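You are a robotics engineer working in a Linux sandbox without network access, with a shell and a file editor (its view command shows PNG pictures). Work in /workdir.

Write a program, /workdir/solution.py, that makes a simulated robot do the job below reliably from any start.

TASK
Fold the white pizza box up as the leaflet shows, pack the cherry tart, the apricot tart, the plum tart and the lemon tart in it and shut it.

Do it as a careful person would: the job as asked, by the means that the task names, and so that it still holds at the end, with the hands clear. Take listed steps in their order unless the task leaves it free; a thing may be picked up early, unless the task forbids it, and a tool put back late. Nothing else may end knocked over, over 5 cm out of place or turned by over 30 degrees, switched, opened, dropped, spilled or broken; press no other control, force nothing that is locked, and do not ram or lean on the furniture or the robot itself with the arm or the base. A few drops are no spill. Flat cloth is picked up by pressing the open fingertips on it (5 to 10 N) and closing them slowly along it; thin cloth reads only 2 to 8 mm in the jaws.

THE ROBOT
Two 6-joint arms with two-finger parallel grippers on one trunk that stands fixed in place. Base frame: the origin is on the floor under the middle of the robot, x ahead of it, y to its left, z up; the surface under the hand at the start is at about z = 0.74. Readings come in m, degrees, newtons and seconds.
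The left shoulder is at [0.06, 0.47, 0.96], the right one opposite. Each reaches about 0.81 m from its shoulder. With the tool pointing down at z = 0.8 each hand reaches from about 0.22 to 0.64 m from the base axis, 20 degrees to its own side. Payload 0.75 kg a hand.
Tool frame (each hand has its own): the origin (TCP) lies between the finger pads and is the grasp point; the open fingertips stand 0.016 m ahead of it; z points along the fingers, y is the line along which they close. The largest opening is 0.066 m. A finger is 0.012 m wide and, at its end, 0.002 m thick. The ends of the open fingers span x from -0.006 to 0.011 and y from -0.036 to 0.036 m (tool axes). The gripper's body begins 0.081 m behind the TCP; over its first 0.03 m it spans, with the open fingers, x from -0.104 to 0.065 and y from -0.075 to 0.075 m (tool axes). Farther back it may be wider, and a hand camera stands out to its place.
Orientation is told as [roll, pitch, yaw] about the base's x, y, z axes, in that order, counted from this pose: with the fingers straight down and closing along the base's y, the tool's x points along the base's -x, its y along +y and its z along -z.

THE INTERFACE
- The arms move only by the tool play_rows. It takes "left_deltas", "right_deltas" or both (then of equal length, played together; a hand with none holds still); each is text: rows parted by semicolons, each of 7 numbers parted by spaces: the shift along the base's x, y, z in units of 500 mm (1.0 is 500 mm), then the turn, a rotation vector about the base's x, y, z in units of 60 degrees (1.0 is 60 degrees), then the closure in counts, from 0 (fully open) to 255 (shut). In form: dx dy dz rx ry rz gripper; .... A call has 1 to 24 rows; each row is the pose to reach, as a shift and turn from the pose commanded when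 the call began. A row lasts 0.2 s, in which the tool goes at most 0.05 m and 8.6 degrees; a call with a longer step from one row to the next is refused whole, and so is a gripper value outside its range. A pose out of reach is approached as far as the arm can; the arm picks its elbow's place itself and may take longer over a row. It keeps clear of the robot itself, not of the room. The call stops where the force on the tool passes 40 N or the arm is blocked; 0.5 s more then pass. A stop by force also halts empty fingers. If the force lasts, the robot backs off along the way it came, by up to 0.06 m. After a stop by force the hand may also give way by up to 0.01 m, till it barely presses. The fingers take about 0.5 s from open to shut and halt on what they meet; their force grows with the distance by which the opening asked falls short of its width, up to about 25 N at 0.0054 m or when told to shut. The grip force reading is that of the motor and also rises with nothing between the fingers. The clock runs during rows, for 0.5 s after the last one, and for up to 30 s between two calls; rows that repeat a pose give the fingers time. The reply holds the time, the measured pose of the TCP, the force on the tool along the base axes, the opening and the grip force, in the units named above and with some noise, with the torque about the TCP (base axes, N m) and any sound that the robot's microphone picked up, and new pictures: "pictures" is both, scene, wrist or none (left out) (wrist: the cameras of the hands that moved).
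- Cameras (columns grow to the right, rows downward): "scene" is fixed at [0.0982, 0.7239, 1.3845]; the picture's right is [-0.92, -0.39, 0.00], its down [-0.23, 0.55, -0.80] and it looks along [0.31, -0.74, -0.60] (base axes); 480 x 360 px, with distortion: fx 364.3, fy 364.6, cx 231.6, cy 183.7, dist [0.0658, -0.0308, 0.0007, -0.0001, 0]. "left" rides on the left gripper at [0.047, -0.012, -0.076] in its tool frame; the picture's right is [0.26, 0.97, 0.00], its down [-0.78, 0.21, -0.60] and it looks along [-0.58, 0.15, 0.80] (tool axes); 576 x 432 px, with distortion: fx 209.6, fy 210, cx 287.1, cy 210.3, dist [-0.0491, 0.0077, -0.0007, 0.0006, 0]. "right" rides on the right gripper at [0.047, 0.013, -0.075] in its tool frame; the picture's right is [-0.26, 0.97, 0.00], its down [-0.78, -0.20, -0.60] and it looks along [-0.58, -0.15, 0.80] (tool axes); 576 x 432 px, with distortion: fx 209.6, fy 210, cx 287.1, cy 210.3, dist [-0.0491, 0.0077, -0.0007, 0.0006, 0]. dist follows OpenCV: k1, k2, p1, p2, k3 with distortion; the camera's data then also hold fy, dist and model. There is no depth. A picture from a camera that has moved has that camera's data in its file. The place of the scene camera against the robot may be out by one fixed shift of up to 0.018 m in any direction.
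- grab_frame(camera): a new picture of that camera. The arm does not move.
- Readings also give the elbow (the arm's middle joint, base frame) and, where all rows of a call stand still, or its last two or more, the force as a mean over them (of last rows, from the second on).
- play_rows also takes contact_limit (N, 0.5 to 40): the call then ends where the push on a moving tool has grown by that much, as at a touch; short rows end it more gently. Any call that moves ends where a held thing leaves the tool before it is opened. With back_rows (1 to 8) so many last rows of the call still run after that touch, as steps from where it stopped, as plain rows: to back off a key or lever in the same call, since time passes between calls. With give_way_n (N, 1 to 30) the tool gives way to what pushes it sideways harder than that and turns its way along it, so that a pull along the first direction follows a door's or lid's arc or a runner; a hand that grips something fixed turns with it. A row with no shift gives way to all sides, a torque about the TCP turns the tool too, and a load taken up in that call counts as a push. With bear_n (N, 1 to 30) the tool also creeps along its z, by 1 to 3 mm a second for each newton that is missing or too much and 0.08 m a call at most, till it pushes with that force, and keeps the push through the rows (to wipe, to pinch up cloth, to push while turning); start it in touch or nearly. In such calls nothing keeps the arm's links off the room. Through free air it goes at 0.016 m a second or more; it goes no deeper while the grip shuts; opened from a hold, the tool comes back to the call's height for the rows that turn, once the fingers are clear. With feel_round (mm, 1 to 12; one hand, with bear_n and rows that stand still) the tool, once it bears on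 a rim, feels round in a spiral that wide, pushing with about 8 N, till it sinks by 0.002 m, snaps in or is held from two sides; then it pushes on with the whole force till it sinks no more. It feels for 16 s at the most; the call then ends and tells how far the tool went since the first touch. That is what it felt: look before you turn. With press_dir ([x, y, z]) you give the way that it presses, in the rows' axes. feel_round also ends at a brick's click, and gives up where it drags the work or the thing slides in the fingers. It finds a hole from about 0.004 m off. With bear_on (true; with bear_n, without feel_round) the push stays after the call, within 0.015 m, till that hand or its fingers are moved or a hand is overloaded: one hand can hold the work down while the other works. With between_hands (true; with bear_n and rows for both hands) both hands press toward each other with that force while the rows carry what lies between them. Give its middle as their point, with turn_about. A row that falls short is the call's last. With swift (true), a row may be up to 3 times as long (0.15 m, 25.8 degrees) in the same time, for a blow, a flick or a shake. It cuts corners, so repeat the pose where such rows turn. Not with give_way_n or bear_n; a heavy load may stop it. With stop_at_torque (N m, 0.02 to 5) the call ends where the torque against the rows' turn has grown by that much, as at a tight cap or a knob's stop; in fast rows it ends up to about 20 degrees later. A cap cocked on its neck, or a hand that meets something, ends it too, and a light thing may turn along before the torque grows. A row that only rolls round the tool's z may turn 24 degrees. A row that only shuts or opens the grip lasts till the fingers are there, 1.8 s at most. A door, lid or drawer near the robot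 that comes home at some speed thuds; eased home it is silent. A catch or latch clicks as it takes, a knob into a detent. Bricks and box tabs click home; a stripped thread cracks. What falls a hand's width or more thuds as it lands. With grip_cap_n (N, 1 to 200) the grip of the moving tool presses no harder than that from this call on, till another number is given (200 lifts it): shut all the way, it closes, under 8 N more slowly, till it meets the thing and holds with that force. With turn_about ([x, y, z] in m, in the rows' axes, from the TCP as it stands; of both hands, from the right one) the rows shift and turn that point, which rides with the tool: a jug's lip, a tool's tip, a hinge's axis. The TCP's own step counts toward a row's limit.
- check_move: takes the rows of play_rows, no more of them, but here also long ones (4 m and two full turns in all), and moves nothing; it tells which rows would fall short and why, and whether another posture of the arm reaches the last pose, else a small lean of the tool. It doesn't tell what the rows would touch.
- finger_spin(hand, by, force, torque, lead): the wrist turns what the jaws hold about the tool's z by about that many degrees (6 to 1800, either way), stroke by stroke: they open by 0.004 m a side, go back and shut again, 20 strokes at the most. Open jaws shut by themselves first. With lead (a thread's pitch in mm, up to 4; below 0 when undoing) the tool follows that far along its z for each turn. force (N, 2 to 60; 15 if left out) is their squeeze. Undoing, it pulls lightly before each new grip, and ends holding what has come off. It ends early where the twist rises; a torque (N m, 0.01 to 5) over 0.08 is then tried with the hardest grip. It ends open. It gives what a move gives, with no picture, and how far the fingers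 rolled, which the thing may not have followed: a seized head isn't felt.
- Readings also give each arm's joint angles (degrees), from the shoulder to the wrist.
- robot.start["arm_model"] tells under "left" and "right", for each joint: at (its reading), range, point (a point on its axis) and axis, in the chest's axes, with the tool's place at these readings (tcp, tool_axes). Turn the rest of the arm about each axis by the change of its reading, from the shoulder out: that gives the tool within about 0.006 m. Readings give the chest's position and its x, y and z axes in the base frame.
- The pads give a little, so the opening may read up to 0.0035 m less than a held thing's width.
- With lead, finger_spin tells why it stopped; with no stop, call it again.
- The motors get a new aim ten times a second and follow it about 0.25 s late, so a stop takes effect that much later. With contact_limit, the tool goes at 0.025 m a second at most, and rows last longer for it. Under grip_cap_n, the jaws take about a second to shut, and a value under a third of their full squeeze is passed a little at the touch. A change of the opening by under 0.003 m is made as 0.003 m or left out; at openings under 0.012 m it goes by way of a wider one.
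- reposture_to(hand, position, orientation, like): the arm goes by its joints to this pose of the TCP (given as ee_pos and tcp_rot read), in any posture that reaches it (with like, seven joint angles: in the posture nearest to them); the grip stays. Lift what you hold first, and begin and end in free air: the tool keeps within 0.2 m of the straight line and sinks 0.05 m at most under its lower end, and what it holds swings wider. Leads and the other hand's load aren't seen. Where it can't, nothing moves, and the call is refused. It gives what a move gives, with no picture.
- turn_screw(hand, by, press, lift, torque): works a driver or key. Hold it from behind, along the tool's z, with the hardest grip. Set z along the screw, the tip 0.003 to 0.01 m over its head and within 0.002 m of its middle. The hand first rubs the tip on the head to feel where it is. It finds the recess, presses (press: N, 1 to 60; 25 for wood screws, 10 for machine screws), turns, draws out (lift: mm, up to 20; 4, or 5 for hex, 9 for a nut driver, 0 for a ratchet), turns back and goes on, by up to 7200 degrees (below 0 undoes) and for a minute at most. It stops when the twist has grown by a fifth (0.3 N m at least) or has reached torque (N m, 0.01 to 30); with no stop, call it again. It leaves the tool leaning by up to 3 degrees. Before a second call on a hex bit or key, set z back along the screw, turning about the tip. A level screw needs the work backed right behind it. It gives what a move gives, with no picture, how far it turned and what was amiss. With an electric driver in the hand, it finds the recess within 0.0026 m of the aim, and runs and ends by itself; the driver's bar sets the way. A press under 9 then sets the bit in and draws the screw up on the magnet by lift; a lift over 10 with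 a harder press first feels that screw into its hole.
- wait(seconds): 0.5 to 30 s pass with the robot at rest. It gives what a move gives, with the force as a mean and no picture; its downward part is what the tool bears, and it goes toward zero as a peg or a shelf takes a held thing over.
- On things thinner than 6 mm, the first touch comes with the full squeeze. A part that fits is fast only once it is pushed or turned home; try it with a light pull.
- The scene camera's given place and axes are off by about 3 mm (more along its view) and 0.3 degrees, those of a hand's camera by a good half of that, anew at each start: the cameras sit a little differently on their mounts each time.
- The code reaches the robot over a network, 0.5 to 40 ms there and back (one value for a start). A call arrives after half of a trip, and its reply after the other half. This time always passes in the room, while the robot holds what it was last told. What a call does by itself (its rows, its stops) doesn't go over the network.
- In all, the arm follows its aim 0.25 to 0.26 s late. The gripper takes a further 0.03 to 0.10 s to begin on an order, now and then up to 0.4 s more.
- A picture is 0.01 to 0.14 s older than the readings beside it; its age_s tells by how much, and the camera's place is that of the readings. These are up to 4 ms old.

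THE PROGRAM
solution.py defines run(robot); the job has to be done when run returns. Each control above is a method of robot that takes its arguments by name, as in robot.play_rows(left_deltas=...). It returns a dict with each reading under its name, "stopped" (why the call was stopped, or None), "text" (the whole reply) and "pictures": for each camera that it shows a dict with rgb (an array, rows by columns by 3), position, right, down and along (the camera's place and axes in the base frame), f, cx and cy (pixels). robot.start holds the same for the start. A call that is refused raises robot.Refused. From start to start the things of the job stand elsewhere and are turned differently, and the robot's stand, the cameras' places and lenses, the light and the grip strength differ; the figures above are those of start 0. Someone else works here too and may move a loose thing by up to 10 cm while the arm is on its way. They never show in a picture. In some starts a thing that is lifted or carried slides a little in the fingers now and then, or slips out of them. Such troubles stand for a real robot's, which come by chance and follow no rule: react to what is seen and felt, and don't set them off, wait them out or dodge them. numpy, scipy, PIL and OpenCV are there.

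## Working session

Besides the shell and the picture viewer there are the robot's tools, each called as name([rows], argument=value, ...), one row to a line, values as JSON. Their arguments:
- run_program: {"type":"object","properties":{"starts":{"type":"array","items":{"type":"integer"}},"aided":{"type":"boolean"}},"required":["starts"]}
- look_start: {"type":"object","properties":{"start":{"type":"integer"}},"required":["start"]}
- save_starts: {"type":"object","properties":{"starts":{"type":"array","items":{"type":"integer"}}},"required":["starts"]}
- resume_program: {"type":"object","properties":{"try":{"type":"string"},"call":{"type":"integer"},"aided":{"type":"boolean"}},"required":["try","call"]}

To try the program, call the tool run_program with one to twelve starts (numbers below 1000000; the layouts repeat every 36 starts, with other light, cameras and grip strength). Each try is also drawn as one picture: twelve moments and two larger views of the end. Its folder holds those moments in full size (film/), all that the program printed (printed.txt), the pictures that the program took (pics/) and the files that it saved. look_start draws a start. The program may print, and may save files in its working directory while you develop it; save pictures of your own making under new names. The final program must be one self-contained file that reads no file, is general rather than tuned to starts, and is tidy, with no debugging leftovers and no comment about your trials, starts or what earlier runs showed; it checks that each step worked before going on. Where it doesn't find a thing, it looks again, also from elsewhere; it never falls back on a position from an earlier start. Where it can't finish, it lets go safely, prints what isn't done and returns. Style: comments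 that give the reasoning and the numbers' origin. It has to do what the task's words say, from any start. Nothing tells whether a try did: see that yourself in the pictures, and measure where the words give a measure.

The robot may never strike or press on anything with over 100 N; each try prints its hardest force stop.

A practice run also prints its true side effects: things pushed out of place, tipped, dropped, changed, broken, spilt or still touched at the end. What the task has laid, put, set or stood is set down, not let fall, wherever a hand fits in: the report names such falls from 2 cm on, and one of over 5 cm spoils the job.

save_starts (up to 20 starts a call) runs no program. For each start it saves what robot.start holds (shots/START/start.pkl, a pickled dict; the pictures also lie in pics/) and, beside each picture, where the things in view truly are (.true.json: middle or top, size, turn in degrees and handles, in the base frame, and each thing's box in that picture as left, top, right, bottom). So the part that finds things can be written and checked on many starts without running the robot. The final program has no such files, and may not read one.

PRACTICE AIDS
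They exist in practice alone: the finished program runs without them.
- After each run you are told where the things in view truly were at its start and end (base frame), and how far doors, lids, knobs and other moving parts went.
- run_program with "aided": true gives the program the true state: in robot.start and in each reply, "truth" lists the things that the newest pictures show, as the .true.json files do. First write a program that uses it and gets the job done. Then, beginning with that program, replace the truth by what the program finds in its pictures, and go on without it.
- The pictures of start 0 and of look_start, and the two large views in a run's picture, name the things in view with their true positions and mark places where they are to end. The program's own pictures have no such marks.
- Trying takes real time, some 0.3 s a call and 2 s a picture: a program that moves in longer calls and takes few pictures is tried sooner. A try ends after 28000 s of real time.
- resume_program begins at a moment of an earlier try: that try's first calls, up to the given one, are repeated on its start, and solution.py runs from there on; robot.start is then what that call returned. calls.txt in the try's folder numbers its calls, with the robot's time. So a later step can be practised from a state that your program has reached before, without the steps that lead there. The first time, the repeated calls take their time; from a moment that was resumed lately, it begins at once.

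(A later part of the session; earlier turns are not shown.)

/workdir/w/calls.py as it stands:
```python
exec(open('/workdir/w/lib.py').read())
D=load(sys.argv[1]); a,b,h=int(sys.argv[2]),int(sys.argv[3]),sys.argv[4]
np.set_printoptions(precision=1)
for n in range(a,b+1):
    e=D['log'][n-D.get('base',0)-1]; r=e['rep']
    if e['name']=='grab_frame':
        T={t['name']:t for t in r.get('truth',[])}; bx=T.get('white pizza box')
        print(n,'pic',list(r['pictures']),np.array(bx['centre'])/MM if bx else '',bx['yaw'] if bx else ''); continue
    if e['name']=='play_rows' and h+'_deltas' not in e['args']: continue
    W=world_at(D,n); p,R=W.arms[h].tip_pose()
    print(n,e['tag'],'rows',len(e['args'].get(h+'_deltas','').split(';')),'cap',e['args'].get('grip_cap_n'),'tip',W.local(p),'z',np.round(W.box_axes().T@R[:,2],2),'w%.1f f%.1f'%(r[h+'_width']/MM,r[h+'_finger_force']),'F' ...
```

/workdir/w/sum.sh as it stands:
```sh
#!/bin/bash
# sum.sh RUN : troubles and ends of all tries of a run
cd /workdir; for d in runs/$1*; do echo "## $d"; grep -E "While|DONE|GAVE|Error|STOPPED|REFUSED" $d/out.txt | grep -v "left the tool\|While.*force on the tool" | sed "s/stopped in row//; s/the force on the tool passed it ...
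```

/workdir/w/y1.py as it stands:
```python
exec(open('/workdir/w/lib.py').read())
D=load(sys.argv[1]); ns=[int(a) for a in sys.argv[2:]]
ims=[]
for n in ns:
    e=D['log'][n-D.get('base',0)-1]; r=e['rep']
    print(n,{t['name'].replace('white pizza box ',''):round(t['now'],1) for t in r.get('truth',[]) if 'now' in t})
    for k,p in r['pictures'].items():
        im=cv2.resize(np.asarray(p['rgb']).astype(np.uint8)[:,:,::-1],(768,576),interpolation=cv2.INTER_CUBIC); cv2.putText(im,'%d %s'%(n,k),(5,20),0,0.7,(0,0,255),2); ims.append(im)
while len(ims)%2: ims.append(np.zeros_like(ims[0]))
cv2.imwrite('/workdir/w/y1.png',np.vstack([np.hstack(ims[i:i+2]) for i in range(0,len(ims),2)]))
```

```bash
cd /workdir; bash w/sum.sh 140 | cut -c1-200 | head -70
```

```text
## runs/140_start114
      1 448 STOPPED ['set_to', 'bite']  4 (left hand): F 40 N 
      1 DONE 722 pics 153 real 1304 {'front': 89, 'top': 87, 'inner': 92, 'back': 88, 'lid': 94, 'flap': 85, 
## runs/140_start115
      1 DONE 741 pics 165 real 1244 {'front': 89, 'top': 88, 'inner': 91, 'back': 88, 'lid': 95, 'flap': 85, 
## runs/140_start116
      1 While raising the sides: the box has slid from its station.
      1 419 STOPPED ['set_to', 'bite']  5 (left hand): F 40 N 
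      1 DONE 804 pics 174 real 1391 {'front': 89, 'top': 85, 'inner': 94, 'back': 88, 'lid': 94, 'flap': 86, 
## runs/140_start117
      1 DONE 774 pics 177 real 1380 {'front': 89, 'top': 84, 'inner': 95, 'back': 88, 'lid': 95, 'flap': 85, 
## runs/140_start118
      1 While folding the lid's wings: the box has slid from its station.
      1 481 STOPPED ['set_to', 'fold_over']  6 (left hand): F 40 N 
      1 DONE 693 pics 155 real 1223 {'front': 89, 'top': 85, 'inner': 94, 'back': 88, 'lid': 94, 'flap': 86, 
## runs/140_start119
      1 544 STOPPED ['set_to', 'fold_over']  6 (left hand): F 40 N 
      1 DONE 757 pics 163 real 1289 {'front': 90, 'top': 84, 'inner': 96, 'back': 88, 'lid': 94, 'flap': 85, 
## runs/140_start120
      1 526 STOPPED ['set_to', 'fold_over']  5 (left hand): F 40 N 
      1 DONE 761 pics 163 real 1267 {'front': 89, 'top': 84, 'inner': 96, 'back': 88, 'lid': 94, 'flap': 85, 
## runs/140_start121
      1 DONE 717 pics 156 real 1251 {'front': 89, 'top': 85, 'inner': 94, 'back': 88, 'lid': 95, 'flap': 85, 
## runs/140_start122
      3 While folding the lid's wings: the box has slid from its station.
      1 DONE 1003 pics 230 real 1621 {'front': 89, 'top': 87, 'inner': 92, 'back': 88, 'lid': 95, 'flap': 85, 
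## runs/140_start123
      1 464 STOPPED ['set_to', 'bite']  4 (left hand): F 40 N 
      1 535 STOPPED ['set_to', 'bite']  3 (left hand): F 40 N 
      1 DONE 740 pics 166 real 1333 {'front': 89, 'top': 83, 'inner': 96, 'back': 88, 'lid': 93, 'flap': 86, 
## runs/140_start124
      1 While folding the lid's wings: the box has slid from its station.
      1 562 STOPPED ['set_to', 'fold_over']  5 (left hand): F 40 N 
      1 While packing the apricot tart: the apricot tart has been moved.
      1 DONE 811 pics 181 real 1412 {'front': 89, 'top': 84, 'inner': 95, 'back': 88, 'lid': 94, 'flap': 85, 
## runs/140_start125
      1 While folding the lid's wings: the box has slid from its station.
      1 While folding the lid's wings: the box is not where it was.
      8 While folding the lid's wings: the box is not in sight.
      1 GAVE UP
```

```bash
cd /workdir && awk '/== STEP 8/{f=1} f' runs/140_start125/out.txt | head -40 | cut -c1-220
```

```text
== STEP 8 folding the lid's wings call 458 t797 real 820 level -0.4 1.6 
463   measure/observe ll q0.99 box 399 -43 -3.3 err -3.0 -2.1 -0.3 be+=79.0~1(75.0) play 0.14
475   measure/observe ll q0.98 box 410 -48 -6.1 err -3.3 -2.3 -0.1 wing-=0.9~1(-0.0) be+=79.4~1(75.0) play 0.15
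488   measure/observe ll q0.99 box 420 -54 -6.9 err -5.5 -2.7 -0.9 wing-=-0.0~1(0.0) be+=79.4~1(75.0) play 0.20
While folding the lid's wings: the box has slid from its station.
499   <module>/find_box_again slr q0.98 box 421 -54 -6.5 err -5.4 -3.1 -0.5 be+=79.6~1(?75.0) play 0.10
499   <module>/find_box_again slr q0.98 box 421 -54 -6.5 err -5.2 -3.0 -0.5 be+=79.6~1(?75.0) play 0.10
504   drag/observe lr q1.00 box 422 -54 -6.5 err -4.2 -3.3 -0.5 be+=79.5~2(?75.0) play 0.18
511   centre/drag slr q0.92 box 417 -42 -3.5 err -4.3 -2.5 -0.5 be+=79.5~2(?75.0) play 0.16
511   centre/drag slr q0.92 box 417 -42 -3.6 err -4.0 -3.0 -0.6 be+=79.5~2(?75.0) play 0.16
511   centre/drag slr q0.92 box 417 -42 -3.6 err -3.8 -3.5 -0.6 be+=79.5~2(?75.0) play 0.16
511   centre/drag slr q0.92 box 418 -43 -3.6 err -3.5 -4.0 -0.6 be+=79.5~2(?75.0) play 0.16
516   drag/observe lr q1.00 box 418 -43 -3.6 err -3.3 -3.9 -0.6 be+=79.5~2(?75.0) play 0.19
523   centre/drag slr q0.93 box 407 -34 -1.4 err -4.0 -3.3 -0.4 be+=79.5~2(?75.0) play 0.14
523   centre/drag slr q0.93 box 407 -35 -1.5 err -3.7 -3.6 -0.5 be+=79.5~2(?75.0) play 0.14
523   centre/drag slr q0.93 box 408 -35 -1.5 err -3.4 -3.9 -0.5 be+=79.5~2(?75.0) play 0.14
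529   measure/observe ll q0.99 box 407 -33 -1.6 err -4.0 -2.5 -0.6 be+=79.3~2(75.0) play 0.07
542   measure/observe ll q0.99 box 411 -38 -3.2 err -3.8 -2.7 -0.2 wing-=1.2~1(0.0) be+=79.3~2(74.9) play 0.06
557   measure/observe ll q0.99 box 416 -38 -3.2 err -4.2 -3.0 -0.2 wing-=0.1~1(0.0) be+=79.3~1(74.9) play 0.11
566 STOPPED ['set_to', 'bite'] stopped in row 3 (left hand): the held thing left the tool; the commanded pose is now the measured one
574   measure/observe ll q1.00 box 423 -39 -2.2 err -3.8 -3.2 -0.2 wing-=9.0~1(9.0) be+=79.2~1(74.9) play 0.12
590   measure/observe ll q0.01 box 421 -40 -1.7 err 25.4 -1.8 1.3 wing-=33.0~14(31.1) be+=79.2~2(74.9) play 0.12
590   measure/observe ll q0.01 box 423 -41 -1.6 err 26.6 -3.1 1.4 wing-=33.0~14(31.1) be+=79.2~2(74.9) play 0.13
590   measure/observe ll q0.01 box 419 -31 -1.2 err 23.4 6.5 1.8 wing-=33.0~14(31.1) be+=79.3~2(74.9) play 0.13
590   measure/observe ll q0.25 box 432 -43 -2.7 err 35.8 -4.8 0.3 wing-=14.4~3(31.1) be+=79.2~2(74.9) play 0.13
590   measure/observe ll q0.10 box 449 -42 -1.1 err 53.4 -3.6 1.9 wing-=33.0~14(31.1) be+=79.1~2(74.9) play 0.13
590   measure/observe ll q0.02 box 411 -41 -2.9 err 15.2 -3.1 0.1 wing-=33.0~14(31.1) be+=79.1~2(74.9) play 0.12
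While folding the lid's wings: the box is not where it was.
601   <module>/find_box_again slr q0.00 box 423 -40 -1.5 err -245.8 -316.2 -90.5 wing-=33.0~14(31.1) be+=79.2~1(74.8) play 0.11
601   <module>/find_box_again slr q0.01 box 481 75 -12.1 err -187.9 -200.8 -101.1 wing-=33.0~14(31.1) be+=79.2~1(74.8) play 0.13
608   <module>/find_box_again slr q0.00 box 423 -43 -2.2 err -234.8 -193.7 -81.2 wing-=33.0~14(31.1) be+=79.2~1(74.8) play 0.07
608   <module>/find_box_again slr q0.01 box 466 103 -24.3 err -191.6 -48.0 -103.3 wing-=33.0~14(31.1) be+=79.2~1(74.8) play 0.03
While folding the lid's wings: the box is not in sight.
617   <module>/find_box_again slr q0.00 box 423 -41 -1.9 err -247.3 -317.1 -90.9 wing-=33.0~14(31.1) be+=79.2~1(74.8) play 0.09
617   <module>/find_box_again slr q0.02 box 481 77 -6.3 err -188.9 -198.8 -95.3 wing-=33.0~14(31.1) be+=79.2~1(74.8) play 0.09
624   <module>/find_box_again slr q0.00 box 423 -43 -2.1 err -235.3 -189.6 -80.1 wing-=33.0~14(31.1) be+=79.2~1(74.8) play 0.05
624   <module>/find_box_again slr q0.02 box 467 104 -25.1 err -191.4 -42.9 -103.1 wing-=33.0~14(31.1) be+=79.2~1(74.8) play 0.02
While folding the lid's wings: the box is not in sight.
633   <module>/find_box_again slr q0.00 box 423 -42 -2.3 err -248.6 -315.8 -90.3 wing-=33.0~14(31.0) be+=79.2~1(74.8) play 0.09
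633   <module>/find_box_again slr q0.01 box 481 77 -6.7 err -191.1 -197.1 -94.7 wing-=33.0~14(31.0) be+=79.2~1(74.8) play 0.11
```

```bash
cd /workdir && python3 w/calls.py 140_start125 556 600 left | cut -c1-200; python3 w/y1.py 140_start125 574 588 590 599
```

```text
556 set_to/measure rows 6 cap None tip [-109.8  260.7   53.8] z [ 0.  0. -1.] w51.5 f0.0 F [-7.3  4.7 -2.7] 
557 pic ['left'] [420. -35. 741.] -3.0
558 bite/seat rows 5 cap None tip [-107.5  261.6   13.1] z [ 0.  0. -1.] w51.5 f0.1 F [ 2.4 -1.9 -1.9] 
559 bite/seat rows 5 cap 200 tip [-108.2  261.7    1.9] z [ 0.  0. -1.] w51.0 f0.1 F [-5.8  4.7  6.8] 
560 bite/seat rows 5 cap None tip [-106.6  261.4    2. ] z [ 0.  0. -1.] w38.6 f2.5 F [-7.9  6.5  5.2] 
561 set_to/bite rows 5 cap None tip [-106.4  261.4    1.7] z [ 0.1  0.  -1. ] w38.6 f2.4 F [-2.9  4.2 18.4] 
562 set_to/bite rows 4 cap 11 tip [-106.5  261.4    1.8] z [ 0.  0. -1.] w38.6 f8.5 F [-2.1  3.1 17.3] 
563 set_to/bite rows 5 cap 13 tip [-101.2  259.3    5.6] z [-0.1 -0.  -1. ] w37.8 f11.8 F [-8.2  2.5 12.8] 
564 set_to/bite rows 5 cap 16 tip [-99.6 259.3   8.8] z [-0.3 -0.  -1. ] w37.5 f14.5 F [-5.7  1.2 14.6] 
565 set_to/bite rows 5 cap 16 tip [-97.6 259.4  12.4] z [-0.5 -0.  -0.9] w37.2 f14.8 F [ 3.1 -5.  17.5] 
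566 set_to/bite rows 8 cap 16 tip [-91.9 261.    8.5] z [-0.6 -0.  -0.8] w8.4 f0.1 F [ 6.7 -2.1 -2.2] row 3 (left hand): the held thing left the tool; 
567 set_to/bite rows 5 cap 16 tip [-90.2 263.6   7. ] z [-0.8 -0.  -0.7] w0.0 f17.8 F [0.6 1.1 0.7] 
568 release/withdraw rows 10 cap 200 tip [-86.7 263.5   8.1] z [-0.8 -0.  -0.7] w0.0 f17.2 F [ 6.6 -3.4 -3.4] 
569 release/withdraw rows 5 cap None tip [-51.  263.   40.7] z [-0.8 -0.  -0.7] w0.0 f17.2 F [ 6.5 -2.8 -1.4] 
570 withdraw/rise rows 5 cap None tip [-47.  261.3 109.4] z [-0.7 -0.  -0.7] w0.0 f17.3 F [14.7 -7.2 -1.7] 
571 set_to/measure rows 11 cap None tip [  2.3 260.3  79.5] z [ 0. -0. -1.] w66.1 f0.0 F [ 2.6 -1.6 -1.4] 
572 pic ['left'] [427. -36. 742.] -2.0
573 set_to/measure rows 6 cap None tip [-104.1  258.    52.1] z [ 0. -0. -1.] w52.1 f0.0 F [ 3.1 -3.9 -2.2] 
574 pic ['left'] [427. -36. 742.] -2.0
575 bite/seat rows 5 cap None tip [-103.8  260.6   13.9] z [ 0.1 -0.  -1. ] w52.1 f0.0 F [-5.   2.3 -2. ] 
576 bite/seat rows 6 cap 200 tip [-105.7  262.2    1.6] z [ 0.1  0.  -1. ] w51.8 f0.1 F [-3.4  3.8  6.8] 
577 bite/seat rows 5 cap None tip [-105.2  261.6    2. ] z [ 0.1  0.  -1. ] w39.5 f5.4 F [-3.2  3.9  5.5] 
578 set_to/bite rows 5 cap None tip [-104.9  261.4    1.6] z [ 0.1  0.  -1. ] w39.2 f5.8 F [-5.1  2.2 19.6] 
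579 set_to/bite rows 4 cap 11 tip [-104.8  261.3    1.8] z [ 0.1  0.  -1. ] w39.2 f9.7 F [-5.3  4.  17.4] 
580 set_to/bite rows 5 cap 13 tip [-95.8 258.5   5.6] z [-0.1 -0.  -1. ] w37.8 f12.4 F [-1.7 -0.8 10.7] 
581 set_to/bite rows 5 cap 16 tip [-93.8 258.3   8.6] z [-0.3 -0.  -1. ] w36.7 f15.9 F [-6.5  1.7 11.2] 
582 set_to/bite rows 5 cap 16 tip [-91.9 258.7  11.9] z [-0.4 -0.  -0.9] w36.7 f15.3 F [-9.3  3.4 13.2] 
583 set_to/bite rows 8 cap 16 tip [-87.1 259.1  19.1] z [-0.8 -0.  -0.7] w35.6 f15.5 F [-2.5  1.1 11.6] 
584 set_to/bite rows 13 cap None tip [-94.3 256.5  18.7] z [-0.5 -0.  -0.9] w50.4 f0.0 F [-3.   2.   0.3] 
585 set_to/bite rows 10 cap None tip [-108.3  259.7   38.3] z [ 0. -0. -1.] w50.4 f0.0 F [-3.1  2.4 -5.7] 
586 set_to/measure rows 3 cap None tip [-106.2  257.8   53.9] z [ 0. -0. -1.] w50.4 f0.2 F [ 4.6 -4.2 -3. ] 
587 set_to/measure rows 6 cap None tip [  1.1 257.8  80.1] z [ 0. -0. -1.] w66.1 f0.0 F [ 1.  -0.2 -1.6] 
588 pic ['left'] [509. -43. 892.] -2.0
589 set_to/measure rows 6 cap None tip [-107.8  259.3   52.3] z [ 0. -0. -1.] w52.6 f0.1 F [-0.8 -0.9 -3.8] 
590 pic ['left'] [396. -38. 859.] -3.0
591 let_go/withdraw rows 8 cap 200 tip [-106.   258.4   55.8] z [ 0. -0. -1.] w66.1 f0.1 F [ 5.4 -4.1 -4.3] 
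592 let_go/withdraw rows 5 cap None tip [-106.6  258.4  102. ] z [ 0. -0. -1.] w66.1 f0.0 F [ 3.4 -3.8 -3.1] 
594 fly/reposture rows 1 cap None tip [-106.9  258.8  102. ] z [ 0. -0. -1.] w66.1 f0.1 F [ 3.  -2.7 -2.5] 
596 find_box_again/rise rows 6 cap None tip [-106.5  260.4  201.9] z [ 0. -0. -1.] w66.1 f0.0 F [-2.1  1.4 -3.8] 
597 fly/reposture rows 1 cap None tip [-24.4 340.8 201.6] z [ 0.2 -0.1 -1. ] w66.1 f0.1 F [14.6 -6.9 -0.7] 
598 find_box_again/look_down rows 3 cap None tip [-23.3 339.4 202. ] z [ 0.2 -0.1 -1. ] w66.1 f0.0 F [-0.3 -0.3 -0.1] 
599 pic ['scene'] [ 669.  276. 1068.] 89.0
600 pic ['left'] [ 669.  276. 1068.] 89.0
574 {'left lid wing': 9.0, 'lid': 0.0, 'lid flap': 0.6, 'left back ear': 73.3, 'back wall': -0.0, 'right lid wing': 86.8, 'right back ear': 74.9, 'left side': 88.9, 'right side': 88.9, 'inner wall': 95.3}
588 {'left lid wing': 31.1, 'lid': -3.7, 'lid flap': 0.6, 'left back ear': 73.3, 'back wall': -1.6, 'right back ear': 74.9, 'left side': 88.9, 'wall top': 83.8, 'right side': 88.9, 'front wall': 89.4}
590 {'left lid wing': 31.1, 'lid': -3.5, 'lid flap': 0.6, 'left back ear': 73.3, 'back wall': -1.7, 'right back ear': 74.9, 'left side': 88.9, 'right side': 88.9, 'front wall': 89.4, 'wall top': 83.8}
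599 {'left lid wing': 31.1, 'lid': -3.8, 'lid flap': 0.6, 'left back ear': 73.3, 'back wall': -1.9, 'right lid wing': 86.7, 'right back ear': 74.8, 'left side': 88.9, 'right side': 88.9, 'inner wall': 95.3}
```

View /workdir/w/y1.png

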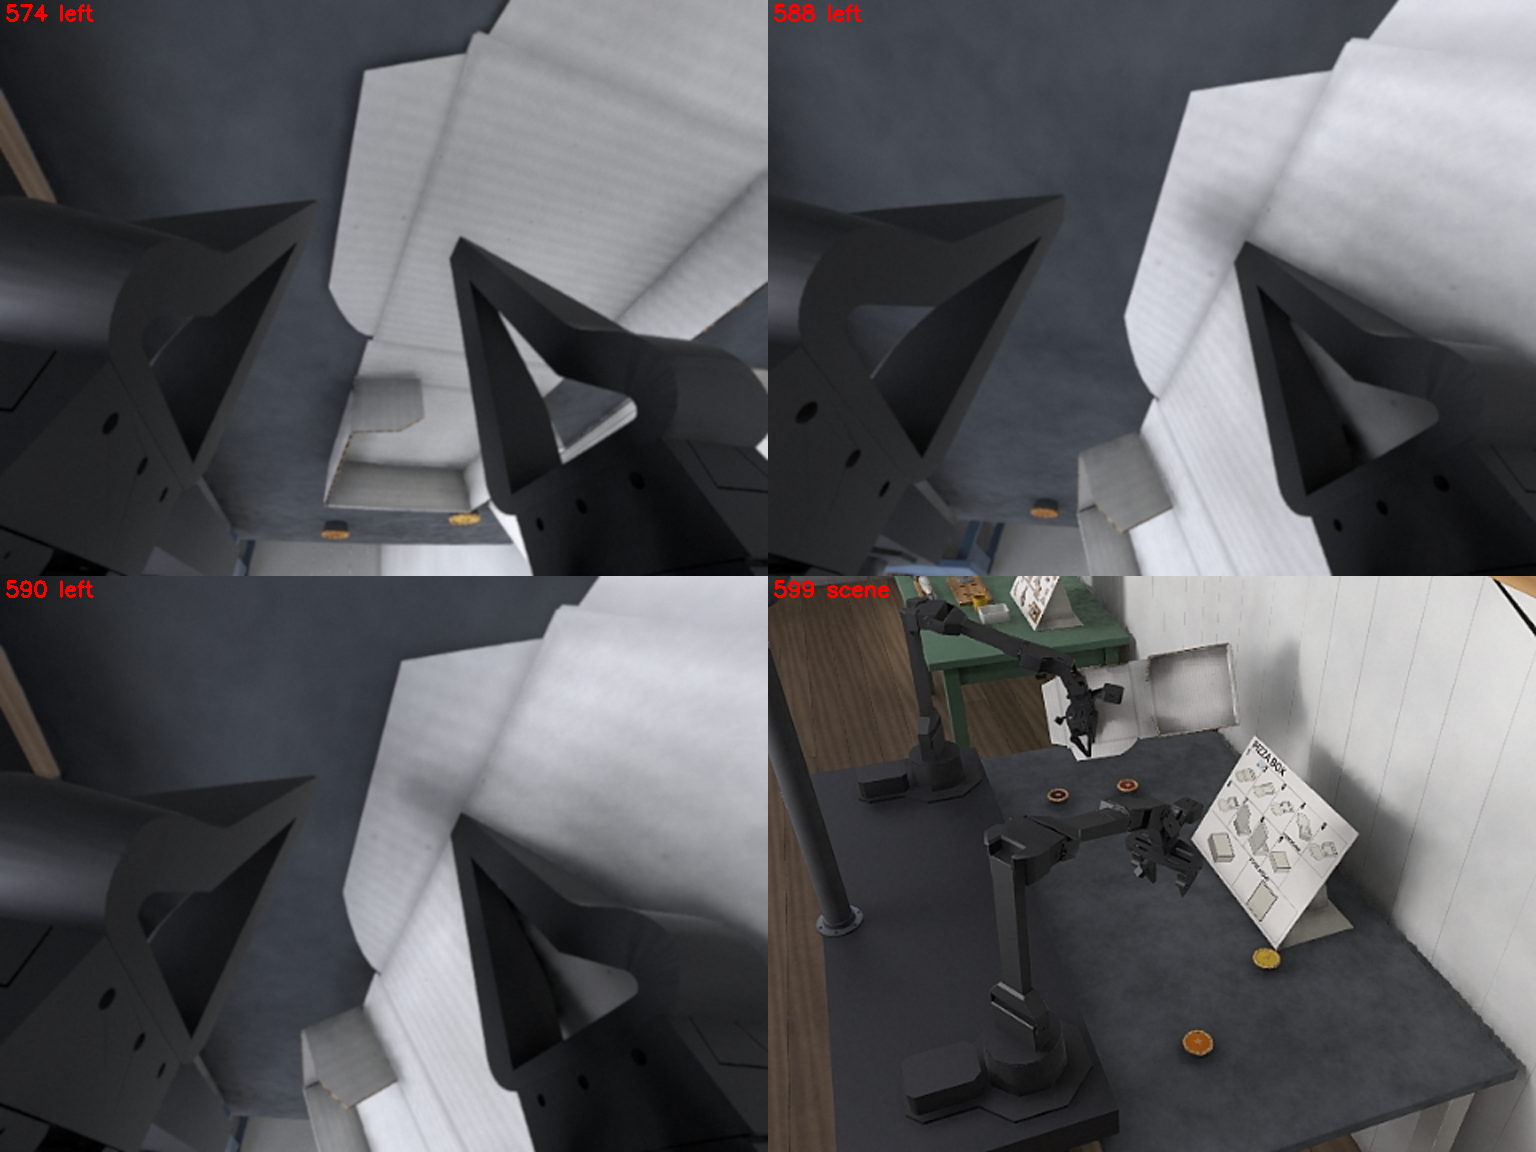

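```bash
cd /workdir && cat w/bites.py; cat w/scan.py; ls runs | wc -l; du -sh runs; df -h /workdir | tail -1; ls runs/129_start49 runs/104_start25
```

```text
exec(open('/workdir/w/lib.py').read())
import re as _re
# bites.py RUN... : the widths through each bite, and what it left
for run in sys.argv[1:]:
    D=load(run); L=D['log']; out=open(D['dir']+'/out.txt').read().split('\n')
    M={}
    for l in out:
        m=_re.match(r'(\d+) +measure/observe.* box (\S+) (\S+) \S+ err \S+ \S+ \S+ (.*)play',l)
        if m: M[int(m[1])]=(int(m[2]),int(m[3]),m[4])
    i=0
    while i<len(L):
        if L[i]['tag']=='bite/seat':
            j=i
            while j<len(L) and L[j]['tag'] in('bite/seat','set_to/bite'): j+=1
            h='left' if 'left_deltas' in L[i]['args'] else 'right'; n=D['base']+i+1
            a=M[max(k for k in M if k<n)]; b=M[min([k for k in M if k>n] or [max(M)])]
            W=world_at(D,n+3); arm=W.arms[h]; p,R=arm.tip_pose(); z=sorted(W.local(p+s*R[:,1]*arm.width/2)[2]-L[i+3]['state']['level'][h] for s in (-1,1))
            print(run,n,h[0],'z %.1f %.1f'%tuple(z),'w',' '.join('%.1f'%(e['rep'][h+'_width']/MM) for e in L[i+2:j][:7]),'| f',' '.join('%.0f'%e['rep'][h+'_finger_force'] for e in L[i+2:j][:6]),'| slid %d %d'%(b[0]-a[0],b[1]-a[1]),b[2].split()[-1:] )
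            i=j
        i+=1
import glob,pickle,os,sys
import numpy as np
# light copies of the logs, without pictures
os.makedirs('/workdir/w/lite',exist_ok=True)
def lite(pat):
    out={}
    for f in sorted(glob.glob('/workdir/runs/%s*/log.pkl'%pat)):
        n=f.split('/')[-2]; g='/workdir/w/lite/'+n+'.pkl'
        if not os.path.exists(g):
            D=pickle.load(open(f,'rb')); L=[]
            for e in D['log']:
                r={k:v for k,v in e['rep'].items() if k not in('pictures','text')}
                st=e.get('state'); L.append(dict(name=e['name'],args=e['args'],rep=r,tag=e['tag'],state=st and {k:v for k,v in st.items() if k!='P'}))
            pickle.dump(dict(log=L,base=D.get('base',0),start={k:v for k,v in D['start'].items() if k!='pictures'}),open(g,'wb'))
        out[n]=pickle.load(open(g,'rb'))
    return out
def hand_of(e): return 'left' if 'left_deltas' in e['args'] else 'right'
267
27G	runs
/dev/vda        252G   29G   53G  35% /
runs/104_start25:
calls.txt
checks.pkl
film
film.png
log.pkl
out.txt
pics
printed.txt
solution.py

runs/129_start49:
calls.txt
checks.pkl
film
film.png
log.pkl
out.txt
pics
printed.txt
solution.py
```

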